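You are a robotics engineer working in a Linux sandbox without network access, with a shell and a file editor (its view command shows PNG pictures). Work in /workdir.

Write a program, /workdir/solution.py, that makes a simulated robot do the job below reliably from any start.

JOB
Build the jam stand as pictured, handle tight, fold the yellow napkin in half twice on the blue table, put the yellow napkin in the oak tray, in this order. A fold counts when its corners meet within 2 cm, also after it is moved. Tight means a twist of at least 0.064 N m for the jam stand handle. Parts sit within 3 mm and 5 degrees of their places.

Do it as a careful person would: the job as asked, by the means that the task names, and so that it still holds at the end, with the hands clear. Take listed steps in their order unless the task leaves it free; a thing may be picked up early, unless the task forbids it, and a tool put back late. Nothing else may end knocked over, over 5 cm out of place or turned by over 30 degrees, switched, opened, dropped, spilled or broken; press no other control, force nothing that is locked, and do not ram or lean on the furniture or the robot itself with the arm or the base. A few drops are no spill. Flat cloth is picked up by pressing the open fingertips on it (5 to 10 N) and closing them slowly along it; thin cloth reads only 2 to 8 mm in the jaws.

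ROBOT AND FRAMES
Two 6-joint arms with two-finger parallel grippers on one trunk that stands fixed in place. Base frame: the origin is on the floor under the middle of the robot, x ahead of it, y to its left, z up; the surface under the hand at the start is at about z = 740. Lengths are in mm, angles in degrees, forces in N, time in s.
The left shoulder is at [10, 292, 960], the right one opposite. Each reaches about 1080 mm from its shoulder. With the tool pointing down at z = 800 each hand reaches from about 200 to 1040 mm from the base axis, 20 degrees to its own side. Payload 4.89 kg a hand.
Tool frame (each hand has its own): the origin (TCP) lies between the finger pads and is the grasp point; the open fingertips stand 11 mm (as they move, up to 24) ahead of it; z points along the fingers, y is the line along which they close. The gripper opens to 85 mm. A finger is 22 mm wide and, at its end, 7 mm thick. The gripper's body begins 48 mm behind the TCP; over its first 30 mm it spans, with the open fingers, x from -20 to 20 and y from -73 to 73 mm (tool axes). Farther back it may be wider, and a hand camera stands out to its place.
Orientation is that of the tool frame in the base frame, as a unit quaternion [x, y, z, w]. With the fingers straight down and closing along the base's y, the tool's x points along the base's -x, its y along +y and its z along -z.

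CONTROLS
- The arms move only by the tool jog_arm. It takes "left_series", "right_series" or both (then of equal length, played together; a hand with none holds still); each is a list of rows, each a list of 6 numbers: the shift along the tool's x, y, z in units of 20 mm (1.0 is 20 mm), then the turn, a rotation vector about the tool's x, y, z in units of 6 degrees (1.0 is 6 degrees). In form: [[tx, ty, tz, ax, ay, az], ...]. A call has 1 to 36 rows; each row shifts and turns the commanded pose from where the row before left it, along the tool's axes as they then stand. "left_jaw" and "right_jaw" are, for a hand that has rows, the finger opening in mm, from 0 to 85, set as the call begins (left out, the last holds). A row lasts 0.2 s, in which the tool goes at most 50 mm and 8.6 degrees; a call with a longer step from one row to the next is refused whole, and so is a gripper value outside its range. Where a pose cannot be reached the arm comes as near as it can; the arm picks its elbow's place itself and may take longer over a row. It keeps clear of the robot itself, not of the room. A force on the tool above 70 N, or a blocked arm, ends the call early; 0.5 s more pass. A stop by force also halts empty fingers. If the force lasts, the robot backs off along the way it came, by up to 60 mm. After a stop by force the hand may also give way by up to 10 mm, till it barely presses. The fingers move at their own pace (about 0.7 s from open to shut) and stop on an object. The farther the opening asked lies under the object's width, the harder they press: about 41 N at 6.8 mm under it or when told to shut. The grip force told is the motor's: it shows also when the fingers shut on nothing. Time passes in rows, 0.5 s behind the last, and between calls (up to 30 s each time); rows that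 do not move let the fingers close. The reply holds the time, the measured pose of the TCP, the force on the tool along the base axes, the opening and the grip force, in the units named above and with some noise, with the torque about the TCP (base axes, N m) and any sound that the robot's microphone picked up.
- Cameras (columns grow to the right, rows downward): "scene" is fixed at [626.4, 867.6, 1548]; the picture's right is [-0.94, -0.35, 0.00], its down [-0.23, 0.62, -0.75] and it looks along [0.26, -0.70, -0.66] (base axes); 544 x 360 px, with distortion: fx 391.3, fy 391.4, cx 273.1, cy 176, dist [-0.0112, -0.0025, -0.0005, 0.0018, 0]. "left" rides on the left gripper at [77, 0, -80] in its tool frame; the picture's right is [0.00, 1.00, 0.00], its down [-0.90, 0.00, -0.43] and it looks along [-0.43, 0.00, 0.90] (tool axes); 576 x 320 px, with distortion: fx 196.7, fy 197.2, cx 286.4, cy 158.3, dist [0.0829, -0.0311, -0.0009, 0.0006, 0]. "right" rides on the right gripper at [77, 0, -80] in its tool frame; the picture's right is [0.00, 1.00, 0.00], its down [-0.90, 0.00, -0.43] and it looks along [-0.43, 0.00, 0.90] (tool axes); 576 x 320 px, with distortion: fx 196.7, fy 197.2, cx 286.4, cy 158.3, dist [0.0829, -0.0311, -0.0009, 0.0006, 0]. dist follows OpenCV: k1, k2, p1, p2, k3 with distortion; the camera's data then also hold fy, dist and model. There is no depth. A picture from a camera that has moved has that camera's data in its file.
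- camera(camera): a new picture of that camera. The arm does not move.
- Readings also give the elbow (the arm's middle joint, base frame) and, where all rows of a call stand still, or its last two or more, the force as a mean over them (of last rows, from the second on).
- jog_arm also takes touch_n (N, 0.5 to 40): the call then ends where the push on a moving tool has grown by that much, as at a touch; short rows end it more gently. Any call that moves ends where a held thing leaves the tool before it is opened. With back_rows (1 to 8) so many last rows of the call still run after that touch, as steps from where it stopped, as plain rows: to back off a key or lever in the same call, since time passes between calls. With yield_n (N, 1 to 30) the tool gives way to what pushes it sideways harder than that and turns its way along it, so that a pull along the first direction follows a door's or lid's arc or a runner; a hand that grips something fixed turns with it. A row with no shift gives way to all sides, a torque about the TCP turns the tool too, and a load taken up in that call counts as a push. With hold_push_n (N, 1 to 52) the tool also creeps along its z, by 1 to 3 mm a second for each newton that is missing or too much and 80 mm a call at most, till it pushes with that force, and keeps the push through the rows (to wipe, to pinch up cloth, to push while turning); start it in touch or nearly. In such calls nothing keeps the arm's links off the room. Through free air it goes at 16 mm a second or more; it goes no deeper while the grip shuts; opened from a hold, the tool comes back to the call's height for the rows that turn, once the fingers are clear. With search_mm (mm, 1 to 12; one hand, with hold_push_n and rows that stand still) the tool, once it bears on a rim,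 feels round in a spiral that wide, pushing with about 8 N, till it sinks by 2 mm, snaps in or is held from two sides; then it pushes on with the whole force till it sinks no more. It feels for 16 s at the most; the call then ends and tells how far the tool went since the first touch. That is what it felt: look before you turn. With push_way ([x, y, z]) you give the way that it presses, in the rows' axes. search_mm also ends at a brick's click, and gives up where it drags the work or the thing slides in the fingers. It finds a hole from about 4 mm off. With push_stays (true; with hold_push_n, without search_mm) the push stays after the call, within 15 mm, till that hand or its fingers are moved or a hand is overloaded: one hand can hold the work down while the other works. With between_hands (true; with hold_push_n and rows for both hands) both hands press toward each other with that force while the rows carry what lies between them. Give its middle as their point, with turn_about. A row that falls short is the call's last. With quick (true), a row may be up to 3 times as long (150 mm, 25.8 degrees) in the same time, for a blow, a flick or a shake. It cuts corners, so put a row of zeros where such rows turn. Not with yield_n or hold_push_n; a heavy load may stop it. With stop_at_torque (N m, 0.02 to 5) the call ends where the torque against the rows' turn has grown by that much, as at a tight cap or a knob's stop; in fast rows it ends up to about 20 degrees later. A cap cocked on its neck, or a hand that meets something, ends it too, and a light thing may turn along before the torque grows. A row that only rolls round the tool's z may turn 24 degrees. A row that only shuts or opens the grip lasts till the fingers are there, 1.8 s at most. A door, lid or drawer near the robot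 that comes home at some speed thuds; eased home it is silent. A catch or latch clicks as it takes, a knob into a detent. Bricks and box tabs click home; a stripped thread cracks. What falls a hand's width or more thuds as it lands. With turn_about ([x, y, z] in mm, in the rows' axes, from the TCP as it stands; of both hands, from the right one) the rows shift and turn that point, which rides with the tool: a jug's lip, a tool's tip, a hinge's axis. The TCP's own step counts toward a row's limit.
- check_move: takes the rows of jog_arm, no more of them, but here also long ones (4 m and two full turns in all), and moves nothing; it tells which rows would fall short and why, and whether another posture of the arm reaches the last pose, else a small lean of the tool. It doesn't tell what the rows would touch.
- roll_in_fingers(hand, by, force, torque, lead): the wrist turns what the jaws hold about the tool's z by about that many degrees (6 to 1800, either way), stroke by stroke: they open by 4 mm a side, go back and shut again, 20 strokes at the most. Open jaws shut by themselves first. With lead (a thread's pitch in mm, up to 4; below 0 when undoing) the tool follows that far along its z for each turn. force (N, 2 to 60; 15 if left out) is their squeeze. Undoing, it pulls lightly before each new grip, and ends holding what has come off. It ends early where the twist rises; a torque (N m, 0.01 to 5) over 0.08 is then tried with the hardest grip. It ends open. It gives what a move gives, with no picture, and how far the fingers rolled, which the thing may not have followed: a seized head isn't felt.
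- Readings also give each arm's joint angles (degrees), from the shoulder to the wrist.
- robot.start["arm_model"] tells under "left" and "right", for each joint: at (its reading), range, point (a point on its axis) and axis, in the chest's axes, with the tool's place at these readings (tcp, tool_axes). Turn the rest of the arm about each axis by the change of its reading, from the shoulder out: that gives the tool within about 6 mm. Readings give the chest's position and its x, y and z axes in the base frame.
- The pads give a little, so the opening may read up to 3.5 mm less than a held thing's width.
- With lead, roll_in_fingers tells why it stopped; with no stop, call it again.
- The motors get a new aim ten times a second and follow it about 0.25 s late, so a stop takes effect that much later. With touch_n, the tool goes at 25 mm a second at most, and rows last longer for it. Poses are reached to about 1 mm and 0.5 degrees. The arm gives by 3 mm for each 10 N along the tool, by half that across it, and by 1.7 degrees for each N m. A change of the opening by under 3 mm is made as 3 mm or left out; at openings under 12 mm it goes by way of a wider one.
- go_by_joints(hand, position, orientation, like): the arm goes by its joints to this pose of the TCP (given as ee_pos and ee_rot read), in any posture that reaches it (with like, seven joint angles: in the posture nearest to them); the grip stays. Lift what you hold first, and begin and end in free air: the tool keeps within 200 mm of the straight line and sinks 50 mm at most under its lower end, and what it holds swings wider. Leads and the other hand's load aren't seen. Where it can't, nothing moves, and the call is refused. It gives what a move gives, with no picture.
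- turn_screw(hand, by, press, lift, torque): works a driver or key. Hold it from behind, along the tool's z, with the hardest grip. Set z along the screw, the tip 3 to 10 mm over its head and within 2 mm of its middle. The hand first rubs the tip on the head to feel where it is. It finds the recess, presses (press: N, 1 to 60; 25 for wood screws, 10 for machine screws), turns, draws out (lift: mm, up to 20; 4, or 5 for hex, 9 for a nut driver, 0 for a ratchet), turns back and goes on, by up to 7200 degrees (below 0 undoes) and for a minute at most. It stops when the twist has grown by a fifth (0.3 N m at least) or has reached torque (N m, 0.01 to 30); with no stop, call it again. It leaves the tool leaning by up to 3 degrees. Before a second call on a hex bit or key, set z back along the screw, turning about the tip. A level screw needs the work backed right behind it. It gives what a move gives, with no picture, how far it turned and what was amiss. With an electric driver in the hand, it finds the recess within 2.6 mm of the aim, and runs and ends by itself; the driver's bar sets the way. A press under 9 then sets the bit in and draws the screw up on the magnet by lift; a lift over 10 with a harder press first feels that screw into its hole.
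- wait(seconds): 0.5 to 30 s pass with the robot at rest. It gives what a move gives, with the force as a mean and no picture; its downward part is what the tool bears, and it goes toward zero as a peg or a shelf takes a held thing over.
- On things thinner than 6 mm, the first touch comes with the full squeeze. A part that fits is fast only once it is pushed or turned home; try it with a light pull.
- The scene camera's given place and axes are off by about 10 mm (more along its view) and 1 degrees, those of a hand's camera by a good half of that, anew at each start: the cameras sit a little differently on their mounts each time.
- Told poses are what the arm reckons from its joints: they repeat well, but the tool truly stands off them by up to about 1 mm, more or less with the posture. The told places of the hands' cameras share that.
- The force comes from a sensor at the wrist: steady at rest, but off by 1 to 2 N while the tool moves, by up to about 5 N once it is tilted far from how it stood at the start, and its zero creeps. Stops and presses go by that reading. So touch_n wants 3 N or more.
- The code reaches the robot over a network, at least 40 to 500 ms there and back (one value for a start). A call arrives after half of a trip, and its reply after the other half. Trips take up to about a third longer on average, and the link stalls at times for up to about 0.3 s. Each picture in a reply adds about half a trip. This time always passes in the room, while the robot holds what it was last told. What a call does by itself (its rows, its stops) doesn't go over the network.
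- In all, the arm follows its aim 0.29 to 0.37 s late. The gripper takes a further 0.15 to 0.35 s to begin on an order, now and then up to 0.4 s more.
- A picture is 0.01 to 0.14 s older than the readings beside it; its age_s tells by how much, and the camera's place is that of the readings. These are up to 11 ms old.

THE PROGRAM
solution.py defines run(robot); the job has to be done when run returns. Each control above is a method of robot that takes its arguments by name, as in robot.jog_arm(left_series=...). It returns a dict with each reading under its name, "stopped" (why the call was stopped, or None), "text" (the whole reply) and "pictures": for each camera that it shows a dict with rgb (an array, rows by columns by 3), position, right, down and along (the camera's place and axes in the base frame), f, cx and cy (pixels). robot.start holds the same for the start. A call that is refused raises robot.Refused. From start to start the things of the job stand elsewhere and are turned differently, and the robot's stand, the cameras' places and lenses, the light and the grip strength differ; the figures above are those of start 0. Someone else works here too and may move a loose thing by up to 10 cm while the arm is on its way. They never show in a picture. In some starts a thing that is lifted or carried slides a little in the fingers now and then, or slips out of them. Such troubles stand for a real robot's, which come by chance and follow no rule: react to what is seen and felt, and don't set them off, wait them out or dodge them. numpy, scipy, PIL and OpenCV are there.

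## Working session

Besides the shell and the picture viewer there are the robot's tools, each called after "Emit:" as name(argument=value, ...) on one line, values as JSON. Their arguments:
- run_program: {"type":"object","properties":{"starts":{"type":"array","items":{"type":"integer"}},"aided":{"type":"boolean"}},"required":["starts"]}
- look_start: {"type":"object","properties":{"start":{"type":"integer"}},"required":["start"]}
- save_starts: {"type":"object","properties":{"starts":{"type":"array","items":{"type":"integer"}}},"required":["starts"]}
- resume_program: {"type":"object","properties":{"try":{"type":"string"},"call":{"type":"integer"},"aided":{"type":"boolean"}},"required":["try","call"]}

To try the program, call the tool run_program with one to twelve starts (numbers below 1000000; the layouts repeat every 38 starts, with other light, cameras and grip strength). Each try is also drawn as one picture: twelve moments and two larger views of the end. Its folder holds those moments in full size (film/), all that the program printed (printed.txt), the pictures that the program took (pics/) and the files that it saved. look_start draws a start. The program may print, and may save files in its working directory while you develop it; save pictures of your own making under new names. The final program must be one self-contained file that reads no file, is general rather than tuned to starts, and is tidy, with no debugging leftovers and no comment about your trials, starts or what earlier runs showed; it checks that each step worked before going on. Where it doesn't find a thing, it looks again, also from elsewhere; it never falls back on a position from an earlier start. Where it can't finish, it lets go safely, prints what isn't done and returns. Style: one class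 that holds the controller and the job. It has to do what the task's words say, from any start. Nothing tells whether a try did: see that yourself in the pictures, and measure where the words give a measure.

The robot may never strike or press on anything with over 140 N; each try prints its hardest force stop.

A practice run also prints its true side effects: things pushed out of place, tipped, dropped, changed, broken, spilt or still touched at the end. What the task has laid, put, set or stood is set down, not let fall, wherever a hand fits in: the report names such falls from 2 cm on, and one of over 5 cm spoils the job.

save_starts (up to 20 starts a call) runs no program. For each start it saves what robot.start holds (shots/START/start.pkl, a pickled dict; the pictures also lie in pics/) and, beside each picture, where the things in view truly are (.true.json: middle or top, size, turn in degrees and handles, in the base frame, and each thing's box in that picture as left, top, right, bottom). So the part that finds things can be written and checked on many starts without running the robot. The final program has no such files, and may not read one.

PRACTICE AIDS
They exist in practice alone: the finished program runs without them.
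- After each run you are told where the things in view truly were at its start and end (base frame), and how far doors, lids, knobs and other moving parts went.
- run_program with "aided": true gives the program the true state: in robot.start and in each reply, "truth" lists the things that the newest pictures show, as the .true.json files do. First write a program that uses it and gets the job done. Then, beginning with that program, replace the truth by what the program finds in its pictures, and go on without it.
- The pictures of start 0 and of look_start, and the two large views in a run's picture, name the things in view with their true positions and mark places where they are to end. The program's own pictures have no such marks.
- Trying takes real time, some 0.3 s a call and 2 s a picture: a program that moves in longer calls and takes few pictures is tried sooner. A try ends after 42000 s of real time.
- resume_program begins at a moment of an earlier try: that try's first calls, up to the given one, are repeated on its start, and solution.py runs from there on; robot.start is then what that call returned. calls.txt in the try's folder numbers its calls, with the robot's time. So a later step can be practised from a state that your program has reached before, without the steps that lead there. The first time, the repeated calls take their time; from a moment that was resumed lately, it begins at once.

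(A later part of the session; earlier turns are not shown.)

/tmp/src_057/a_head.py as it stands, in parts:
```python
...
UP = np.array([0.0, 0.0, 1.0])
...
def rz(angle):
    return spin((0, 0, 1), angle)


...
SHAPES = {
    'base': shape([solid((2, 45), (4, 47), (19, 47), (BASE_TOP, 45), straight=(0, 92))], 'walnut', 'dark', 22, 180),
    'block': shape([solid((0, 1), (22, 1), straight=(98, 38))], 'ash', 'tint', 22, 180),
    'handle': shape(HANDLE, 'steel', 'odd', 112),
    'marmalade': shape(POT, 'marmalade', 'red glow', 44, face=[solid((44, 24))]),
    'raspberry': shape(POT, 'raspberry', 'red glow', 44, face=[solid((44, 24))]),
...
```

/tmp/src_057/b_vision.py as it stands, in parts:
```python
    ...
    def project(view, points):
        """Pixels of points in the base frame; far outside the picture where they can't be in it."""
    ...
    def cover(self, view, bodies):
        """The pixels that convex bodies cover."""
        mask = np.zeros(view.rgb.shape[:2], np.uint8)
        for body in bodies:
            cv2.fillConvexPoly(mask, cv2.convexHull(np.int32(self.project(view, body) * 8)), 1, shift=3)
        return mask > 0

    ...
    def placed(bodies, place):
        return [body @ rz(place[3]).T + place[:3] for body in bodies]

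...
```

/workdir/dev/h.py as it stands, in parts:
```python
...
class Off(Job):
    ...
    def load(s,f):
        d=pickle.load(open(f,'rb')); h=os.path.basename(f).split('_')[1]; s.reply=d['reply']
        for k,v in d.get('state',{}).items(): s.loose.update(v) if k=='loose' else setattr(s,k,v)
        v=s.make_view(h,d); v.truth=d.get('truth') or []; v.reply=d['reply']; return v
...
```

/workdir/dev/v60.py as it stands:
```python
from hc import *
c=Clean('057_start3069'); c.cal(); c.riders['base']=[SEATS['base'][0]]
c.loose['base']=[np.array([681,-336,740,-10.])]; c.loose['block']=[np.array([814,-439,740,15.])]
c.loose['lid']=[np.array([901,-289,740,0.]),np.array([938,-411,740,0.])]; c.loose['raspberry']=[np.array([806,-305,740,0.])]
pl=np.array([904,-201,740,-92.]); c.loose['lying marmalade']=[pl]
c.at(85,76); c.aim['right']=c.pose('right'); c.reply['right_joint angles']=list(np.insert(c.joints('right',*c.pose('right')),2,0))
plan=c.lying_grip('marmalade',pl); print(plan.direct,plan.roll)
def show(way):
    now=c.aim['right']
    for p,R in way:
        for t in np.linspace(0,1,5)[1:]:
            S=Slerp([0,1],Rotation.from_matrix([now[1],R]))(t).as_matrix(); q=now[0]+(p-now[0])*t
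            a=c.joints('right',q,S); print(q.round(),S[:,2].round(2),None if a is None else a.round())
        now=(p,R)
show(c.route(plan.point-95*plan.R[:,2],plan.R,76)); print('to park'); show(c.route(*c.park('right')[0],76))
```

View /tmp/r0.png

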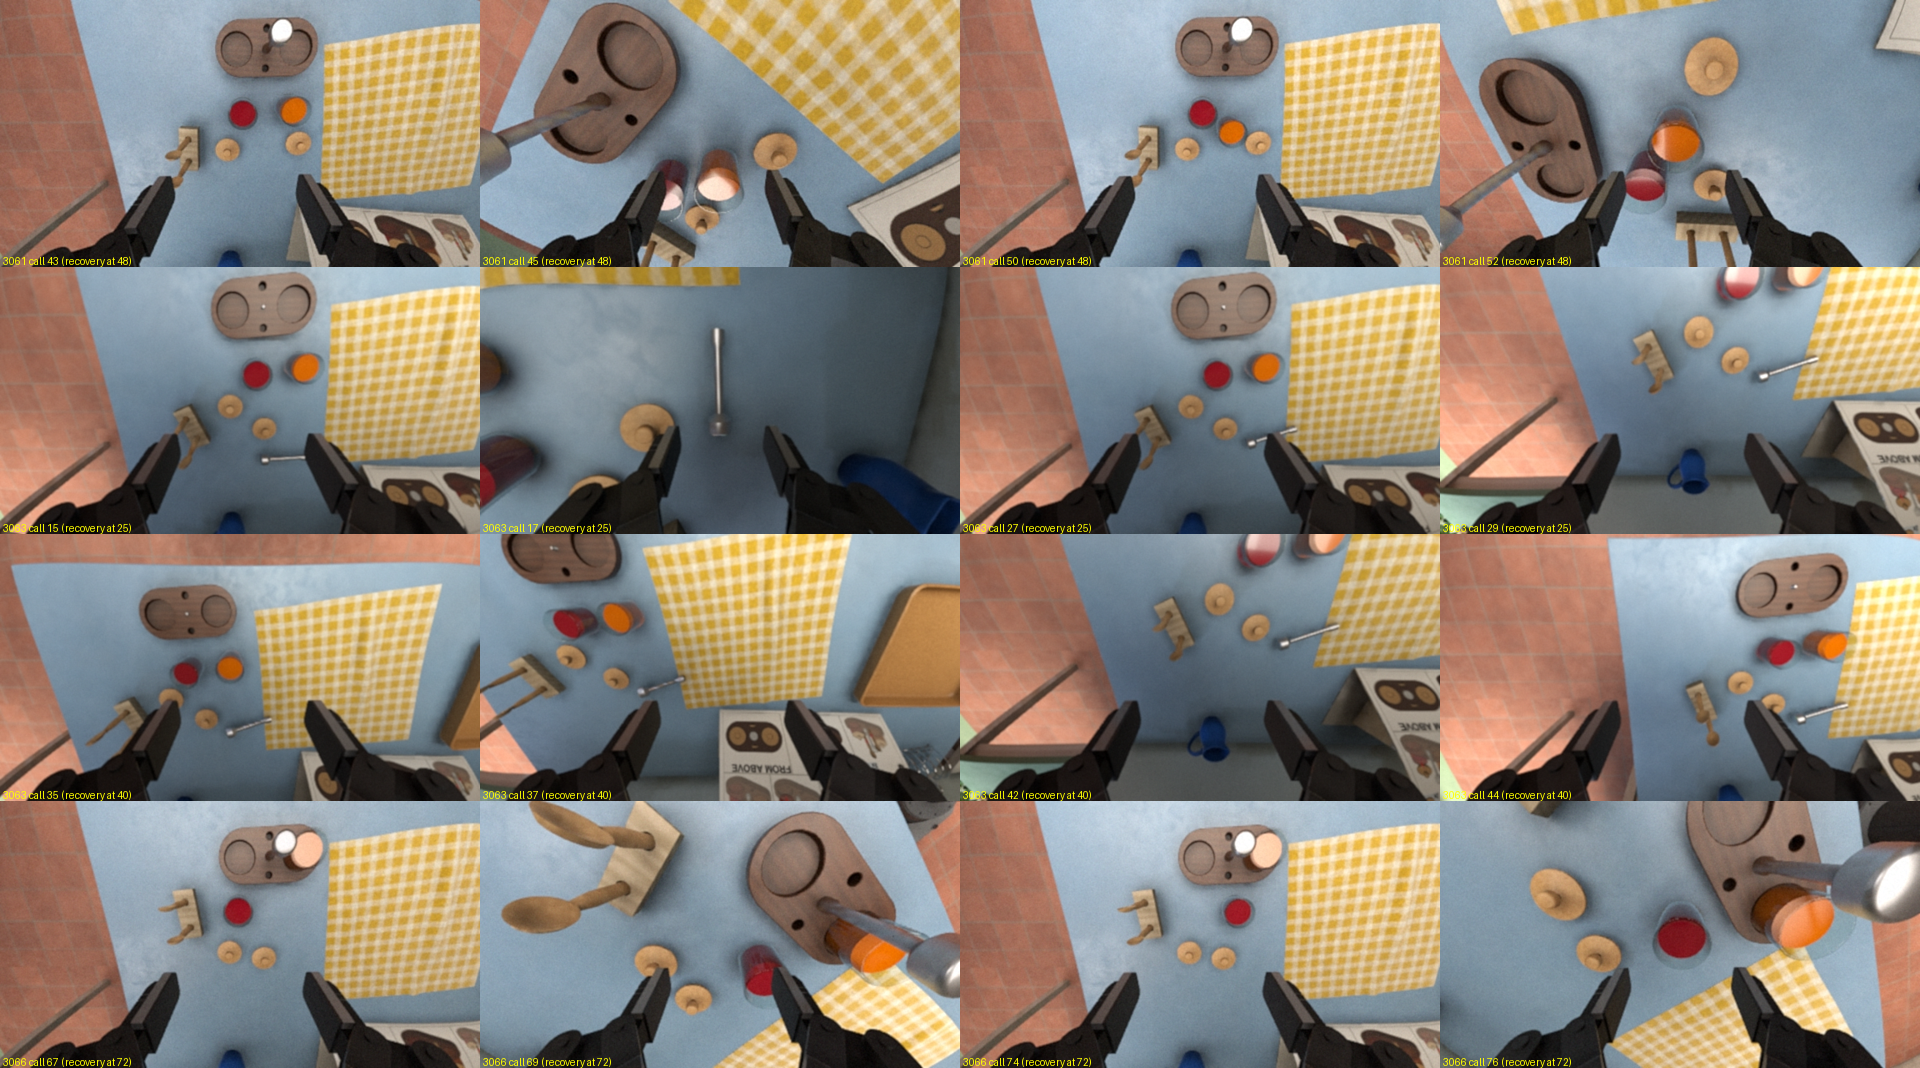

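View /tmp/r2.png

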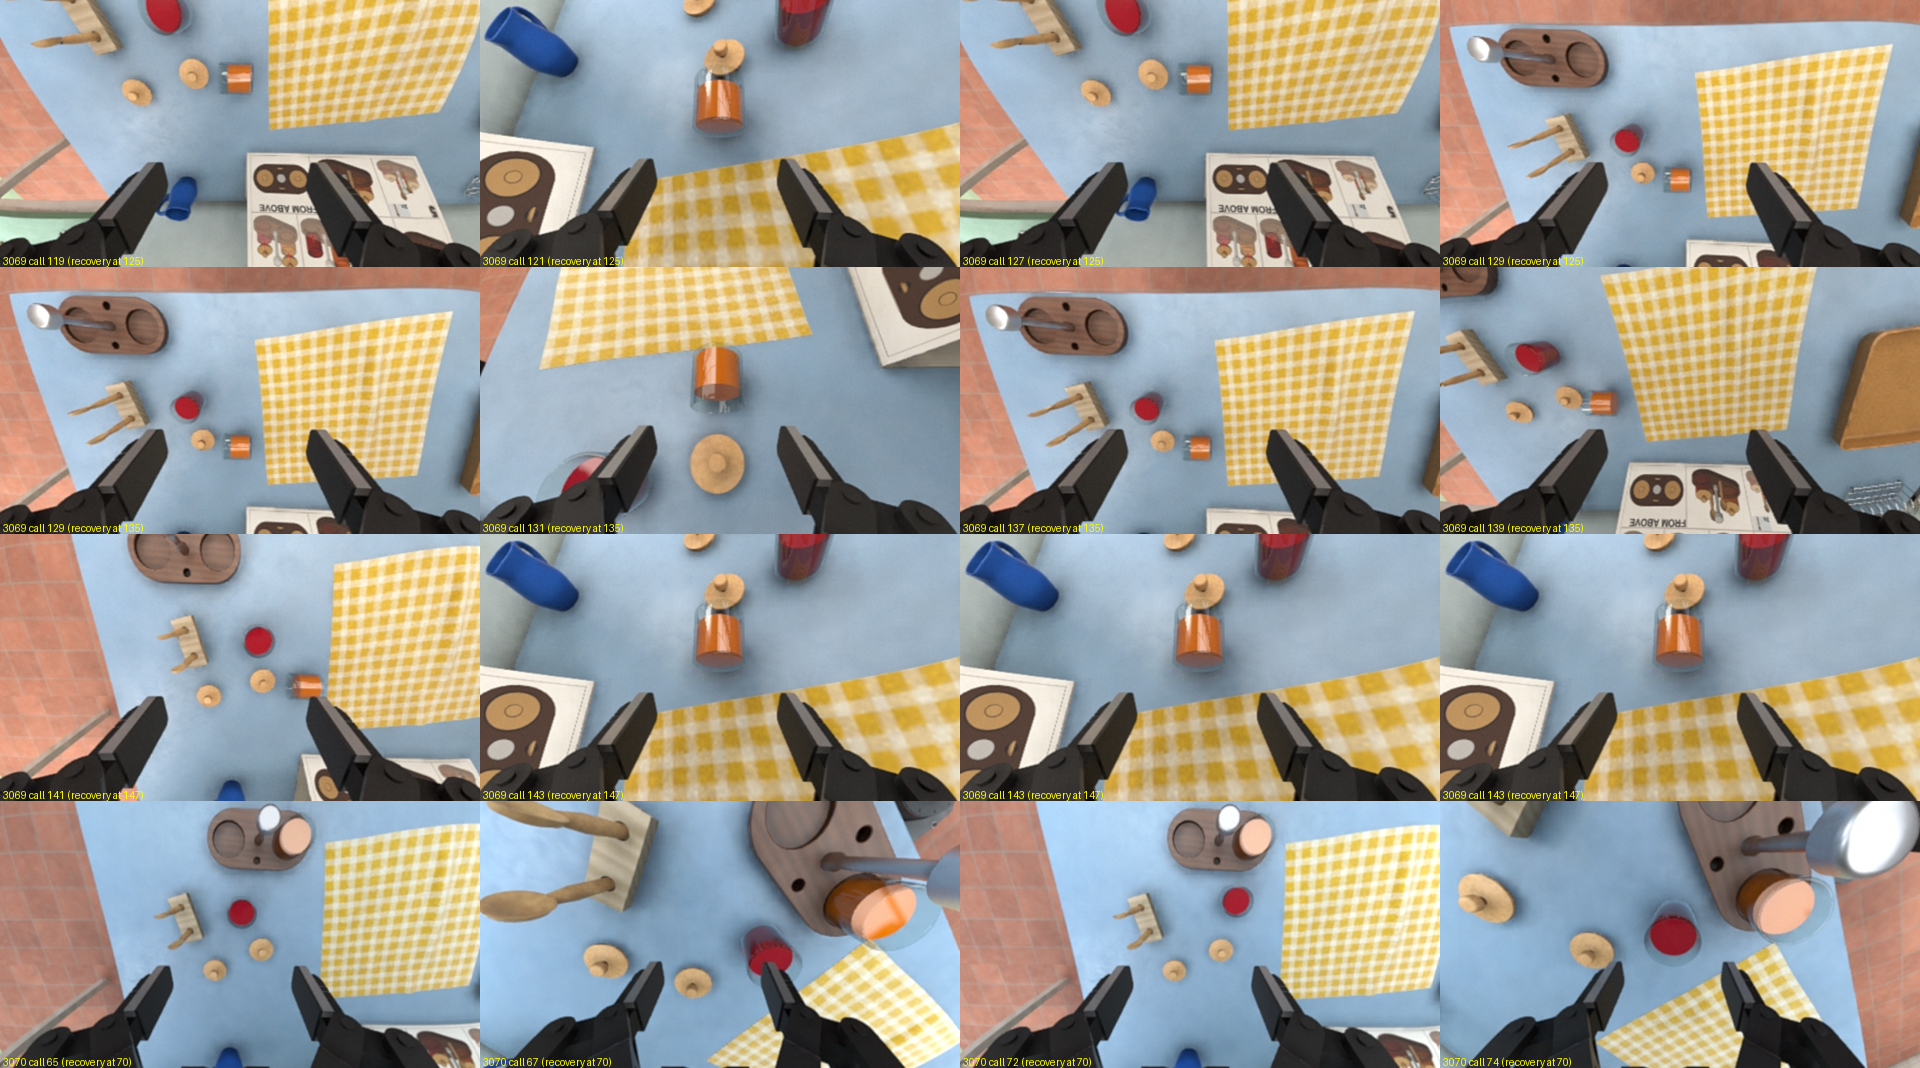

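View /tmp/r3.png

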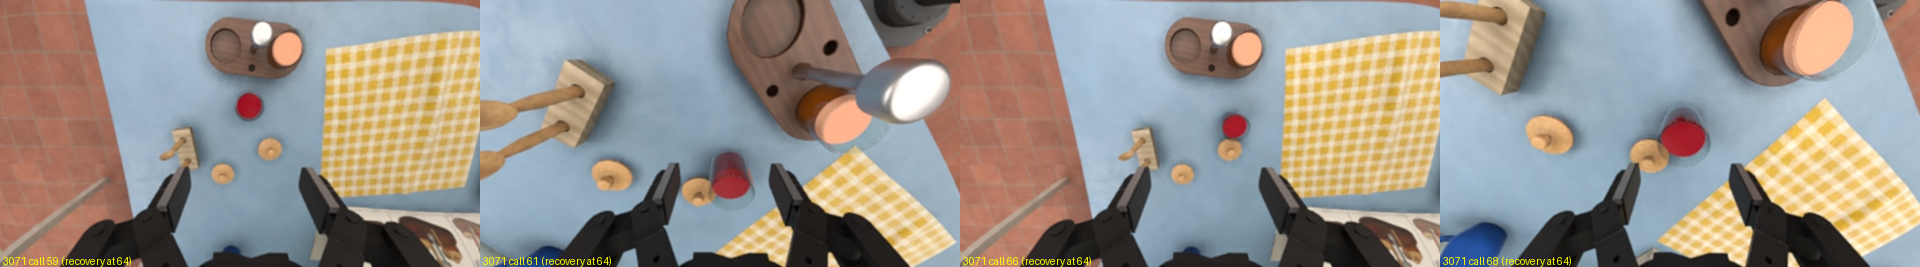

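```bash
cd /workdir/dev; cat h.py hc.py ed.py; cat > v64.py <<'E'
from h import *
j=Off(); data=pickle.load(open('/tmp/lp.pkl','rb'))
res={}
for tag,name,v,p,t in data:
    v=SimpleNamespace(**v); p=p.copy()
    if (t-p[:2])@rz(p[3])[:2,0]<0: p[3]+=180
    this,other=(j.cover(v,j.placed(SHAPES[name].bodies,p+(0,0,0,a)))&v.free for a in (0,180))
    A,B=this&~other,other&~this
    if min(A.sum(),B.sum())<3: continue
    L=cv2.GaussianBlur(np.log(v.rgb+8),(0,0),0.7)
    g=8*np.hypot(*np.gradient(L.mean(2)))
    green=L@(-1,2,-1)
    dg=g[A].mean()-g[B].mean(); dgr=np.median(green[A])-np.median(green[B])
    row={'g':dg,'gr':dgr}
    for c in (0.015,0.025,0.04):
        for w in (1,2,4): row[f'{c}/{w}']=dg+w*np.clip(dgr,-c,c)
    for k in row: res.setdefault(k,[]).append(row[k])
    print(tag[-12:],name[6:9],'px %4d'%min(A.sum(),B.sum()),'g %.3f green %.3f'%(dg,dgr))
print({k:(int((np.array(x)>0).sum()),round(float(np.min(x)),3)) for k,x in res.items()},len(res['g']))
E
python v64.py
```

```text
"""offline harness"""
import sys, pickle, glob, numpy as np, os
sys.path.insert(0,'/workdir/dev')
np.set_printoptions(precision=2, suppress=True, linewidth=200)
src=''.join(open(f).read() for f in sorted(glob.glob(os.environ.get('SRC','/workdir/src')+'/[a-y]_*.py')))
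exec(compile(src,'job','exec'), globals())
FIX=pickle.load(open('/workdir/dev/fix.pkl','rb'))
class _R:
    start=pickle.load(open('/workdir/shots/0/start.pkl','rb'))
class Off(Job):
    def __init__(s): Job.__init__(s,_R)
    def load(s,f):
        d=pickle.load(open(f,'rb')); h=os.path.basename(f).split('_')[1]; s.reply=d['reply']
        for k,v in d.get('state',{}).items(): s.loose.update(v) if k=='loose' else setattr(s,k,v)
        v=s.make_view(h,d); v.truth=d.get('truth') or []; v.reply=d['reply']; return v
def job(s):
    j=Off(); j.mounting={h:FIX[s,h] for h in HANDS}; j.load(f'/workdir/runs/017_start{s}/p01_right_cal.pkl'); j.load(f'/workdir/runs/017_start{s}/p09_left_cal.pkl'); return j
NAMES = dict(base='jam stand base', block='spoon block', lid='jam pot lid', marmalade='marmalade pot', raspberry='raspberry jam pot', handle='jam stand handle', tray='napkin tray', spoon='jam spoon')
NAMES.update({'lying ' + k: v for k, v in NAMES.items()})
def true(T,k):
    out=[]
    for t in T:
        if t['name']==NAMES[k]:
            if k.startswith('lying')!=(t.get('tilt',0)>45): continue
            c=t.get('centre',t.get('top')); z=740 if k=='tray' or k.startswith('lying') else t['foot_top_z'][0]
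            out.append(np.r_[c[:2],z,t['yaw']+90])
    return out
def draw(j,v,items,scale=3):
    im=cv2.resize(v.rgb.astype(np.uint8),None,fx=scale,fy=scale,interpolation=cv2.INTER_CUBIC)
    for n,p in items:
        for u in j.project(v,j.outline(v,j.placed(SHAPES[n].bodies,p))[0]): cv2.circle(im,tuple(int(x) for x in (u+.5)*scale),1,(0,255,0),-1)
    cs,_=cv2.findContours(np.uint8(~v.free),0,1); cv2.drawContours(im,[c*scale for c in cs],-1,(255,0,255),1)
    return im
"""offline views from clean runs"""
from h import *
import json
from PIL import Image
class Clean(Off):
    def __init__(s, run):
        Off.__init__(s); s.d=glob.glob('/workdir/runs/'+run)[0]
        calls=[l.split() for l in open(s.d+'/calls.txt')]
        cams=[int(c[0]) for c in calls if c[3]=='camera']
        pics=[f for f in sorted(glob.glob(s.d+'/pics/*.png')) if '/000_' not in f]
        s.pics=dict(zip(cams,pics))
    def at(s, call, width=85):
        f=s.pics[call]; hand=f[:-4].split('_')[-1]; d=json.load(open(f[:-3]+'json')); d['rgb']=np.array(Image.open(f).convert('RGB'))
        A=np.array([d[k] for k in ('right','down','along')]).T
        R=Rotation.from_matrix(A@CAMERA_AXES).as_matrix(); p=np.array(d['position'])-R@CAMERA
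        s.reply=dict(s.reply); s.reply.update({hand+'_ee_pos':p,hand+'_ee_rot':Rotation.from_matrix(R).as_quat(),hand+'_width':width})
        return s.make_view(hand,d)
    def cal(s, hand='right'):
        calls=[c for c,f in s.pics.items() if hand in f.split('/')[-1]][:6]
        views=[s.at(c) for c in calls]; n=s.cloth(views[:1],(830,0)); s.mounting[hand]=s.solve_mounting(views,n.centre); return views
def sub(f,a,b):
    import glob
    f=glob.glob('/workdir/src/'+f+'*')[0]
    s=open(f).read(); assert s.count(a)==1,(f,a,s.count(a)); open(f,'w').write(s.replace(a,b))
_start36/081 ras px  367 g 0.495 green 0.059
_start36/083 ras px  283 g 0.320 green 0.052
_start36/092 ras px  279 g 0.309 green 0.046
_start36/094 ras px  394 g 0.148 green 0.046
_start36/103 ras px  400 g 0.153 green 0.042
_start36/105 ras px  145 g 0.173 green 0.038
_start36/114 ras px  137 g 0.152 green 0.040
_start36/116 ras px  290 g 0.154 green 0.024
_start36/118 ras px  235 g 0.190 green 0.047
start202/089 ras px  292 g 0.211 green 0.053
start202/093 ras px  256 g 0.300 green 0.035
start202/097 ras px  236 g 0.053 green 0.033
start202/099 ras px  340 g -0.025 green 0.049
start202/106 ras px  264 g 0.289 green 0.030
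start202/110 ras px  234 g 0.061 green 0.042
start202/112 ras px  334 g -0.012 green 0.040
start202/114 ras px  288 g 0.216 green 0.055
start202/119 ras px  271 g 0.295 green 0.030
start202/123 ras px  223 g 0.050 green 0.030
start202/125 ras px  340 g 0.027 green 0.045
start202/127 ras px  300 g 0.229 green 0.052
start202/136 ras px  237 g 0.028 green 0.031
start202/138 ras px  332 g 0.018 green 0.041
start202/140 ras px  305 g 0.236 green 0.054
start202/144 ras px  267 g 0.260 green 0.030
start202/149 ras px  232 g 0.039 green 0.031
start202/151 ras px  336 g -0.007 green 0.048
start202/153 ras px  294 g 0.208 green 0.061
start202/157 ras px  270 g 0.289 green 0.028
3069/58 mar px  251 g 0.059 green 0.182
3069/60 mar px  426 g 0.047 green 0.175
3069/62 mar px  244 g 0.066 green 0.177
3069/64 mar px  371 g 0.216 green 0.188
3069/66 mar px  777 g 0.200 green 0.218
3069/77 mar px  101 g 0.169 green 0.023
3069/79 mar px  333 g 0.033 green -0.211
3069/81 mar px  224 g 0.074 green -0.106
3069/83 mar px  343 g 0.206 green 0.043
3069/85 mar px  717 g 0.226 green 0.040
3069/91 mar px   93 g 0.163 green 0.024
3069/93 mar px  324 g 0.030 green -0.203
3069/95 mar px  215 g 0.045 green -0.101
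3069/97 mar px  341 g 0.191 green 0.046
3069/99 mar px  723 g 0.233 green 0.041
3069/105 mar px  321 g 0.031 green -0.216
3069/107 mar px  212 g 0.036 green -0.103
3069/109 mar px  343 g 0.192 green 0.045
3069/111 mar px  720 g 0.225 green 0.036
3069/117 mar px  224 g 0.062 green -0.102
3069/119 mar px  333 g 0.207 green 0.043
3069/121 mar px  724 g 0.215 green 0.038
3069/127 mar px  335 g 0.161 green 0.044
3069/129 mar px  225 g 0.193 green 0.034
3069/131 mar px  713 g 0.035 green -0.153
3069/137 mar px  227 g 0.224 green 0.039
3069/139 mar px  206 g 0.284 green 0.009
3069/141 mar px  100 g 0.142 green 0.022
3069/143 mar px  726 g 0.228 green 0.036
{'g': (55, -0.025), 'gr': (50, -0.216), '0.015/1': (57, -0.01), '0.015/2': (57, -0.0), '0.015/4': (52, -0.03), '0.025/1': (58, 0.0), '0.025/2': (52, -0.02), '0.025/4': (50, -0.07), '0.04/1': (53, -0.01), '0.04/2': (50, -0.05), '0.04/4': (50, -0.13)} 58
```

```bash
cd /workdir/dev; python v60.py; cat /workdir/runs/057_start3069/calls.txt | sed -n 44,104p
```

```text
True 0
[ 888. -120.  836.] [ 0.17 -0.71 -0.68] [ 23.  79.  14.  84. 136. -55.]
[ 888. -120.  839.] [ 0.17 -0.71 -0.68] [ 23.  79.  14.  83. 136. -55.]
[ 888. -120.  842.] [ 0.17 -0.71 -0.68] [ 23.  79.  14.  83. 136. -55.]
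[ 888. -120.  845.] [ 0.17 -0.71 -0.68] [ 23.  79.  14.  83. 136. -55.]
[ 889. -140.  845.] [ 0.44 -0.63 -0.64] [ 22.  64.  52. 132. 138. -91.]
[ 891. -160.  845.] [ 0.66 -0.43 -0.61] [  18.   60.   69.  167.  128. -125.]
[ 893. -181.  845.] [ 0.78 -0.17 -0.6 ] [  13.   56.   80.  187.  110. -151.]
[ 894. -201.  845.] [ 0.79  0.12 -0.6 ] [   5.   54.   86.  193.   87. -173.]
[ 896. -221.  845.] [ 0.7   0.37 -0.61] [ -2.  53.  86. 188.  67. 167.]
[ 898. -242.  845.] [ 0.53  0.56 -0.64] [ -7.  53.  82. 170.  51. 141.]
[ 899. -262.  845.] [ 0.29  0.68 -0.67] [-11.  54.  72. 139.  44. 109.]
[ 901. -282.  845.] [ 0.02  0.71 -0.71] [-12.  59.  53. 103.  46.  77.]
[ 901. -282.  842.] [ 0.02  0.71 -0.71] [-12.  59.  53. 103.  46.  77.]
[ 901. -282.  840.] [ 0.02  0.71 -0.71] [-12.  59.  54. 103.  46.  77.]
[ 901. -282.  838.] [ 0.02  0.71 -0.71] [-12.  59.  54. 104.  46.  77.]
[ 901. -282.  835.] [ 0.02  0.71 -0.71] [-12.  59.  54. 104.  46.  77.]
to park
[ 888. -120.  833.] [ 0.17 -0.71 -0.68] [ 23.  79.  15.  84. 136. -55.]
[ 888. -120.  833.] [ 0.17 -0.71 -0.68] [ 23.  79.  15.  84. 136. -55.]
[ 888. -120.  833.] [ 0.17 -0.71 -0.68] [ 23.  79.  15.  84. 136. -55.]
[ 888. -120.  833.] [ 0.17 -0.71 -0.68] [ 23.  79.  15.  84. 136. -55.]
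[ 849. -146.  859.] [ 0.09 -0.66 -0.74] [ 21.  66.  35.  89. 131. -45.]
[ 811. -172.  884.] [ 0.02 -0.59 -0.81] [ 18.  56.  48.  93. 125. -37.]
[ 772. -199.  910.] [-0.03 -0.5  -0.86] [ 16.  47.  59.  96. 119. -29.]
[ 734. -225.  936.] [-0.06 -0.4  -0.91] [ 13.  38.  69.  99. 112. -23.]
[ 695. -251.  962.] [-0.07 -0.3  -0.95] [  9.  30.  78. 101. 107. -17.]
[ 657. -277.  988.] [-0.07 -0.2  -0.98] [  5.  22.  87. 103. 101. -13.]
[ 618. -304. 1014.] [-0.04 -0.1  -0.99] [  1.  13.  94. 105.  96.  -8.]
[ 580. -330. 1040.] [ 0.  0. -1.] [ -5.   4. 101. 105.  90.  -5.]
[ 580. -330. 1040.] [ 0.  0. -1.] [ -5.   4. 101. 105.  90.  -5.]
[ 580. -330. 1040.] [ 0.  0. -1.] [ -5.   4. 101. 105.  90.  -5.]
[ 580. -330. 1040.] [ 0.  0. -1.] [ -5.   4. 101. 105.  90.  -5.]
[ 580. -330. 1040.] [ 0.  0. -1.] [ -5.   4. 101. 105.  90.  -5.]
44 173.5 s jog_arm
45 178.7 s jog_arm
46 183.6 s jog_arm
47 183.7 s camera
48 187.4 s jog_arm
49 187.6 s camera
50 191.2 s jog_arm
51 192.9 s jog_arm
52 194.4 s jog_arm
53 196.1 s jog_arm
54 197.9 s jog_arm
55 200.4 s jog_arm
56 202.6 s go_by_joints
57 206.2 s jog_arm
58 206.3 s camera
59 215.4 s jog_arm
60 215.5 s camera
61 220.3 s jog_arm
62 220.5 s camera
63 226.1 s jog_arm
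64 226.2 s camera
65 232.9 s jog_arm
66 233.0 s camera
67 235.5 s jog_arm
68 241.4 s jog_arm
69 243.5 s jog_arm
70 245.2 s jog_arm
71 252.7 s jog_arm
72 254.0 s jog_arm
73 257.2 s jog_arm
74 259.0 s jog_arm
75 260.8 s jog_arm
76 265.6 s jog_arm
77 265.7 s camera
78 270.6 s jog_arm
79 270.7 s camera
80 275.2 s jog_arm
81 275.3 s camera
82 280.9 s jog_arm
83 281.1 s camera
84 288.2 s jog_arm
85 288.3 s camera
86 290.3 s jog_arm
87 292.0 s jog_arm
88 293.1 s jog_arm
89 296.0 s go_by_joints
90 299.1 s jog_arm
91 299.2 s camera
92 308.3 s jog_arm
93 308.4 s camera
94 313.2 s jog_arm
95 313.3 s camera
96 318.8 s jog_arm
97 318.9 s camera
98 326.4 s jog_arm
99 326.5 s camera
100 328.3 s jog_arm
101 330.1 s jog_arm
102 331.1 s jog_arm
103 333.9 s go_by_joints
104 337.9 s jog_arm
```

```bash
cd /workdir/dev; cat > v65.py <<'E'
from h import *
from PIL import Image
j=Off(); data=pickle.load(open('/tmp/lp.pkl','rb'))
print(data[0][2].keys())
res={}; tiles=[]
for n,(tag,name,v,p,t) in enumerate(data):
    v=SimpleNamespace(**v); p=p.copy()
    if (t-p[:2])@rz(p[3])[:2,0]<0: p[3]+=180
    this,other=(j.cover(v,j.placed(SHAPES[name].bodies,p+(0,0,0,a)))&v.free for a in (0,180))
    A,B=this&~other,other&~this
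    if min(A.sum(),B.sum())<3: continue
    L=cv2.GaussianBlur(np.log(v.rgb+8),(0,0),0.7)
    row={}
    for k,im in dict(R=L[...,0],G=L[...,1],B=L[...,2],M=L.mean(2)).items():
        g=8*np.hypot(*np.gradient(im)); row['g'+k]=np.log(g[A].mean()/g[B].mean())
    gs=np.array([8*np.hypot(*np.gradient(L[...,c])) for c in range(3)]).min(0); row['gmin']=np.log(gs[A].mean()/gs[B].mean())
    for s in (1.5,2.5):
        d=abs(L[...,1]-cv2.GaussianBlur(L[...,1],(0,0),s)); row[f'hp{s}']=np.log(d[A].mean()/d[B].mean())
    green=L@(-1,2,-1); row['green']=np.median(green[A])-np.median(green[B])
    for k in row: res.setdefault(k,[]).append(row[k])
    print(tag[-12:],name[6:9],'px %4d'%min(A.sum(),B.sum()),' '.join('%s %6.2f'%kv for kv in row.items()))
    u=j.project(v,p[:3]+28*UP).astype(int); im=np.pad(v.rgb.astype(np.uint8),((60,60),(60,60),(0,0)))[u[1]+10:u[1]+110,u[0]+10:u[0]+110]
    tiles.append(cv2.resize(im,(190,190),interpolation=cv2.INTER_CUBIC))
print({k:(int((np.array(x)>0).sum()),round(float(np.min(x)),3)) for k,x in res.items()},len(res['green']))
tiles+=[tiles[0]*0]*(-len(tiles)%10)
Image.fromarray(np.vstack([np.hstack(tiles[i:i+10]) for i in range(0,len(tiles),10)])).save('/tmp/lp.png')
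E
python v65.py
```

```text
dict_keys(['rgb', 'lens', 'focal', 'centre', 'told', 'eye', 'axes', 'free', 'blank', 'contrasts', 'colours', 'truth', 'reply'])
_start36/081 ras px  367 gR   2.46 gG   2.18 gB   2.08 gM   2.24 gmin   2.23 hp1.5   1.92 hp2.5   1.71 green   0.06
_start36/083 ras px  283 gR   1.29 gG   1.09 gB   0.96 gM   1.09 gmin   1.02 hp1.5   1.35 hp2.5   1.17 green   0.05
_start36/092 ras px  279 gR   1.41 gG   1.16 gB   1.07 gM   1.19 gmin   1.07 hp1.5   1.40 hp2.5   1.28 green   0.05
_start36/094 ras px  394 gR   1.06 gG   0.70 gB   0.70 gM   0.76 gmin   0.81 hp1.5   0.42 hp2.5   0.38 green   0.05
_start36/103 ras px  400 gR   1.14 gG   0.78 gB   0.86 gM   0.86 gmin   0.89 hp1.5   0.40 hp2.5   0.39 green   0.04
_start36/105 ras px  145 gR   0.99 gG   0.63 gB   0.77 gM   0.68 gmin   0.65 hp1.5   0.78 hp2.5   0.41 green   0.04
_start36/114 ras px  137 gR   0.95 gG   0.58 gB   0.73 gM   0.62 gmin   0.58 hp1.5   0.95 hp2.5   0.58 green   0.04
_start36/116 ras px  290 gR   1.06 gG   0.75 gB   0.77 gM   0.80 gmin   0.77 hp1.5   0.80 hp2.5   0.50 green   0.02
_start36/118 ras px  235 gR   1.08 gG   0.73 gB   0.66 gM   0.77 gmin   0.65 hp1.5   1.01 hp2.5   0.97 green   0.05
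start202/089 ras px  292 gR   0.78 gG   0.54 gB   0.50 gM   0.61 gmin   0.63 hp1.5   0.47 hp2.5   0.33 green   0.05
start202/093 ras px  256 gR   1.23 gG   1.15 gB   1.07 gM   1.16 gmin   1.22 hp1.5   1.02 hp2.5   0.71 green   0.04
start202/097 ras px  236 gR   0.30 gG   0.13 gB   0.14 gM   0.20 gmin   0.17 hp1.5   0.62 hp2.5   0.67 green   0.03
start202/099 ras px  340 gR   0.09 gG  -0.11 gB  -0.22 gM  -0.07 gmin  -0.08 hp1.5   0.40 hp2.5   0.32 green   0.05
start202/106 ras px  264 gR   1.17 gG   1.10 gB   1.07 gM   1.13 gmin   1.17 hp1.5   1.05 hp2.5   0.79 green   0.03
start202/110 ras px  234 gR   0.34 gG   0.14 gB   0.15 gM   0.23 gmin   0.19 hp1.5   0.43 hp2.5   0.40 green   0.04
start202/112 ras px  334 gR   0.11 gG  -0.06 gB  -0.18 gM  -0.04 gmin  -0.03 hp1.5   0.59 hp2.5   0.51 green   0.04
start202/114 ras px  288 gR   0.76 gG   0.54 gB   0.52 gM   0.61 gmin   0.61 hp1.5   0.47 hp2.5   0.33 green   0.06
start202/119 ras px  271 gR   1.15 gG   1.11 gB   1.06 gM   1.12 gmin   1.14 hp1.5   1.07 hp2.5   0.81 green   0.03
start202/123 ras px  223 gR   0.27 gG   0.12 gB   0.11 gM   0.18 gmin   0.14 hp1.5   0.58 hp2.5   0.59 green   0.03
start202/125 ras px  340 gR   0.25 gG   0.06 gB  -0.06 gM   0.08 gmin   0.09 hp1.5   0.69 hp2.5   0.64 green   0.05
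start202/127 ras px  300 gR   0.81 gG   0.61 gB   0.58 gM   0.67 gmin   0.67 hp1.5   0.59 hp2.5   0.40 green   0.05
start202/136 ras px  237 gR   0.23 gG   0.02 gB   0.02 gM   0.11 gmin   0.08 hp1.5   0.49 hp2.5   0.45 green   0.03
start202/138 ras px  332 gR   0.23 gG   0.01 gB  -0.08 gM   0.05 gmin   0.05 hp1.5   0.57 hp2.5   0.50 green   0.04
start202/140 ras px  305 gR   0.88 gG   0.64 gB   0.60 gM   0.70 gmin   0.72 hp1.5   0.62 hp2.5   0.43 green   0.05
start202/144 ras px  267 gR   1.08 gG   0.97 gB   0.93 gM   1.00 gmin   1.05 hp1.5   0.85 hp2.5   0.68 green   0.03
start202/149 ras px  232 gR   0.24 gG   0.08 gB   0.06 gM   0.14 gmin   0.10 hp1.5   0.64 hp2.5   0.57 green   0.03
start202/151 ras px  336 gR   0.14 gG  -0.06 gB  -0.16 gM  -0.02 gmin  -0.02 hp1.5   0.47 hp2.5   0.42 green   0.05
start202/153 ras px  294 gR   0.74 gG   0.53 gB   0.50 gM   0.60 gmin   0.60 hp1.5   0.42 hp2.5   0.28 green   0.06
start202/157 ras px  270 gR   1.22 gG   1.12 gB   1.05 gM   1.14 gmin   1.18 hp1.5   1.09 hp2.5   0.84 green   0.03
3069/58 mar px  251 gR  -0.34 gG  -0.02 gB   0.32 gM   0.17 gmin  -0.21 hp1.5   0.53 hp2.5   0.47 green   0.18
3069/60 mar px  426 gR  -0.23 gG   0.02 gB   0.31 gM   0.16 gmin  -0.13 hp1.5   0.30 hp2.5   0.19 green   0.17
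3069/62 mar px  244 gR  -0.07 gG   0.12 gB   0.13 gM   0.17 gmin   0.06 hp1.5   0.62 hp2.5   0.54 green   0.18
3069/64 mar px  371 gR   0.04 gG   0.49 gB   0.98 gM   0.77 gmin   0.28 hp1.5   0.76 hp2.5   0.80 green   0.19
3069/66 mar px  777 gR   0.22 gG   0.59 gB   1.18 gM   0.91 gmin   0.52 hp1.5   0.81 hp2.5   0.91 green   0.22
3069/77 mar px  101 gR   0.07 gG   0.80 gB  -0.34 gM   0.64 gmin   0.97 hp1.5   0.28 hp2.5   0.22 green   0.02
3069/79 mar px  333 gR   0.81 gG   0.60 gB  -0.82 gM   0.10 gmin   1.11 hp1.5   0.37 hp2.5   0.21 green  -0.21
3069/81 mar px  224 gR   1.11 gG   0.55 gB  -0.50 gM   0.21 gmin   1.12 hp1.5   0.32 hp2.5   0.11 green  -0.11
3069/83 mar px  343 gR   1.04 gG   0.76 gB   0.69 gM   0.83 gmin   0.86 hp1.5   0.83 hp2.5   0.84 green   0.04
3069/85 mar px  717 gR   1.03 gG   0.89 gB   1.00 gM   0.93 gmin   0.85 hp1.5   1.30 hp2.5   1.40 green   0.04
3069/91 mar px   93 gR   0.09 gG   0.77 gB  -0.31 gM   0.61 gmin   0.92 hp1.5   0.30 hp2.5   0.25 green   0.02
3069/93 mar px  324 gR   0.77 gG   0.55 gB  -0.81 gM   0.09 gmin   1.04 hp1.5   0.25 hp2.5   0.12 green  -0.20
3069/95 mar px  215 gR   0.97 gG   0.45 gB  -0.59 gM   0.13 gmin   1.02 hp1.5   0.23 hp2.5   0.00 green  -0.10
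3069/97 mar px  341 gR   0.96 gG   0.71 gB   0.70 gM   0.79 gmin   0.80 hp1.5   0.67 hp2.5   0.71 green   0.05
3069/99 mar px  723 gR   1.02 gG   0.92 gB   1.04 gM   0.95 gmin   0.86 hp1.5   1.32 hp2.5   1.41 green   0.04
3069/105 mar px  321 gR   0.81 gG   0.60 gB  -0.85 gM   0.09 gmin   1.10 hp1.5   0.39 hp2.5   0.22 green  -0.22
3069/107 mar px  212 gR   0.96 gG   0.42 gB  -0.62 gM   0.10 gmin   0.98 hp1.5   0.24 hp2.5  -0.00 green  -0.10
3069/109 mar px  343 gR   0.98 gG   0.70 gB   0.64 gM   0.77 gmin   0.79 hp1.5   0.75 hp2.5   0.73 green   0.05
3069/111 mar px  720 gR   1.00 gG   0.88 gB   1.00 gM   0.91 gmin   0.83 hp1.5   1.30 hp2.5   1.40 green   0.04
3069/117 mar px  224 gR   1.05 gG   0.51 gB  -0.54 gM   0.17 gmin   1.09 hp1.5   0.32 hp2.5   0.09 green  -0.10
3069/119 mar px  333 gR   1.05 gG   0.79 gB   0.74 gM   0.86 gmin   0.90 hp1.5   0.72 hp2.5   0.74 green   0.04
3069/121 mar px  724 gR   0.97 gG   0.83 gB   0.95 gM   0.87 gmin   0.77 hp1.5   1.22 hp2.5   1.31 green   0.04
3069/127 mar px  335 gR   0.82 gG   0.58 gB   0.56 gM   0.65 gmin   0.65 hp1.5   0.74 hp2.5   0.73 green   0.04
3069/129 mar px  225 gR   0.93 gG   0.56 gB   0.50 gM   0.65 gmin   0.73 hp1.5   1.01 hp2.5   0.93 green   0.03
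3069/131 mar px  713 gR   1.01 gG   0.61 gB  -0.79 gM   0.12 gmin   1.17 hp1.5   0.51 hp2.5   0.36 green  -0.15
3069/137 mar px  227 gR   1.00 gG   0.67 gB   0.63 gM   0.76 gmin   0.81 hp1.5   1.16 hp2.5   1.09 green   0.04
3069/139 mar px  206 gR   1.15 gG   0.95 gB   0.95 gM   0.93 gmin   0.83 hp1.5   1.72 hp2.5   1.66 green   0.01
3069/141 mar px  100 gR  -0.05 gG   0.71 gB  -0.49 gM   0.52 gmin   0.85 hp1.5   0.31 hp2.5   0.29 green   0.02
3069/143 mar px  726 gR   1.05 gG   0.92 gB   1.04 gM   0.96 gmin   0.88 hp1.5   1.35 hp2.5   1.43 green   0.04
{'gR': (54, -0.34), 'gG': (54, -0.108), 'gB': (42, -0.845), 'gM': (55, -0.073), 'gmin': (53, -0.21), 'hp1.5': (58, 0.225), 'hp2.5': (57, -0.001), 'green': (50, -0.216)} 58
```

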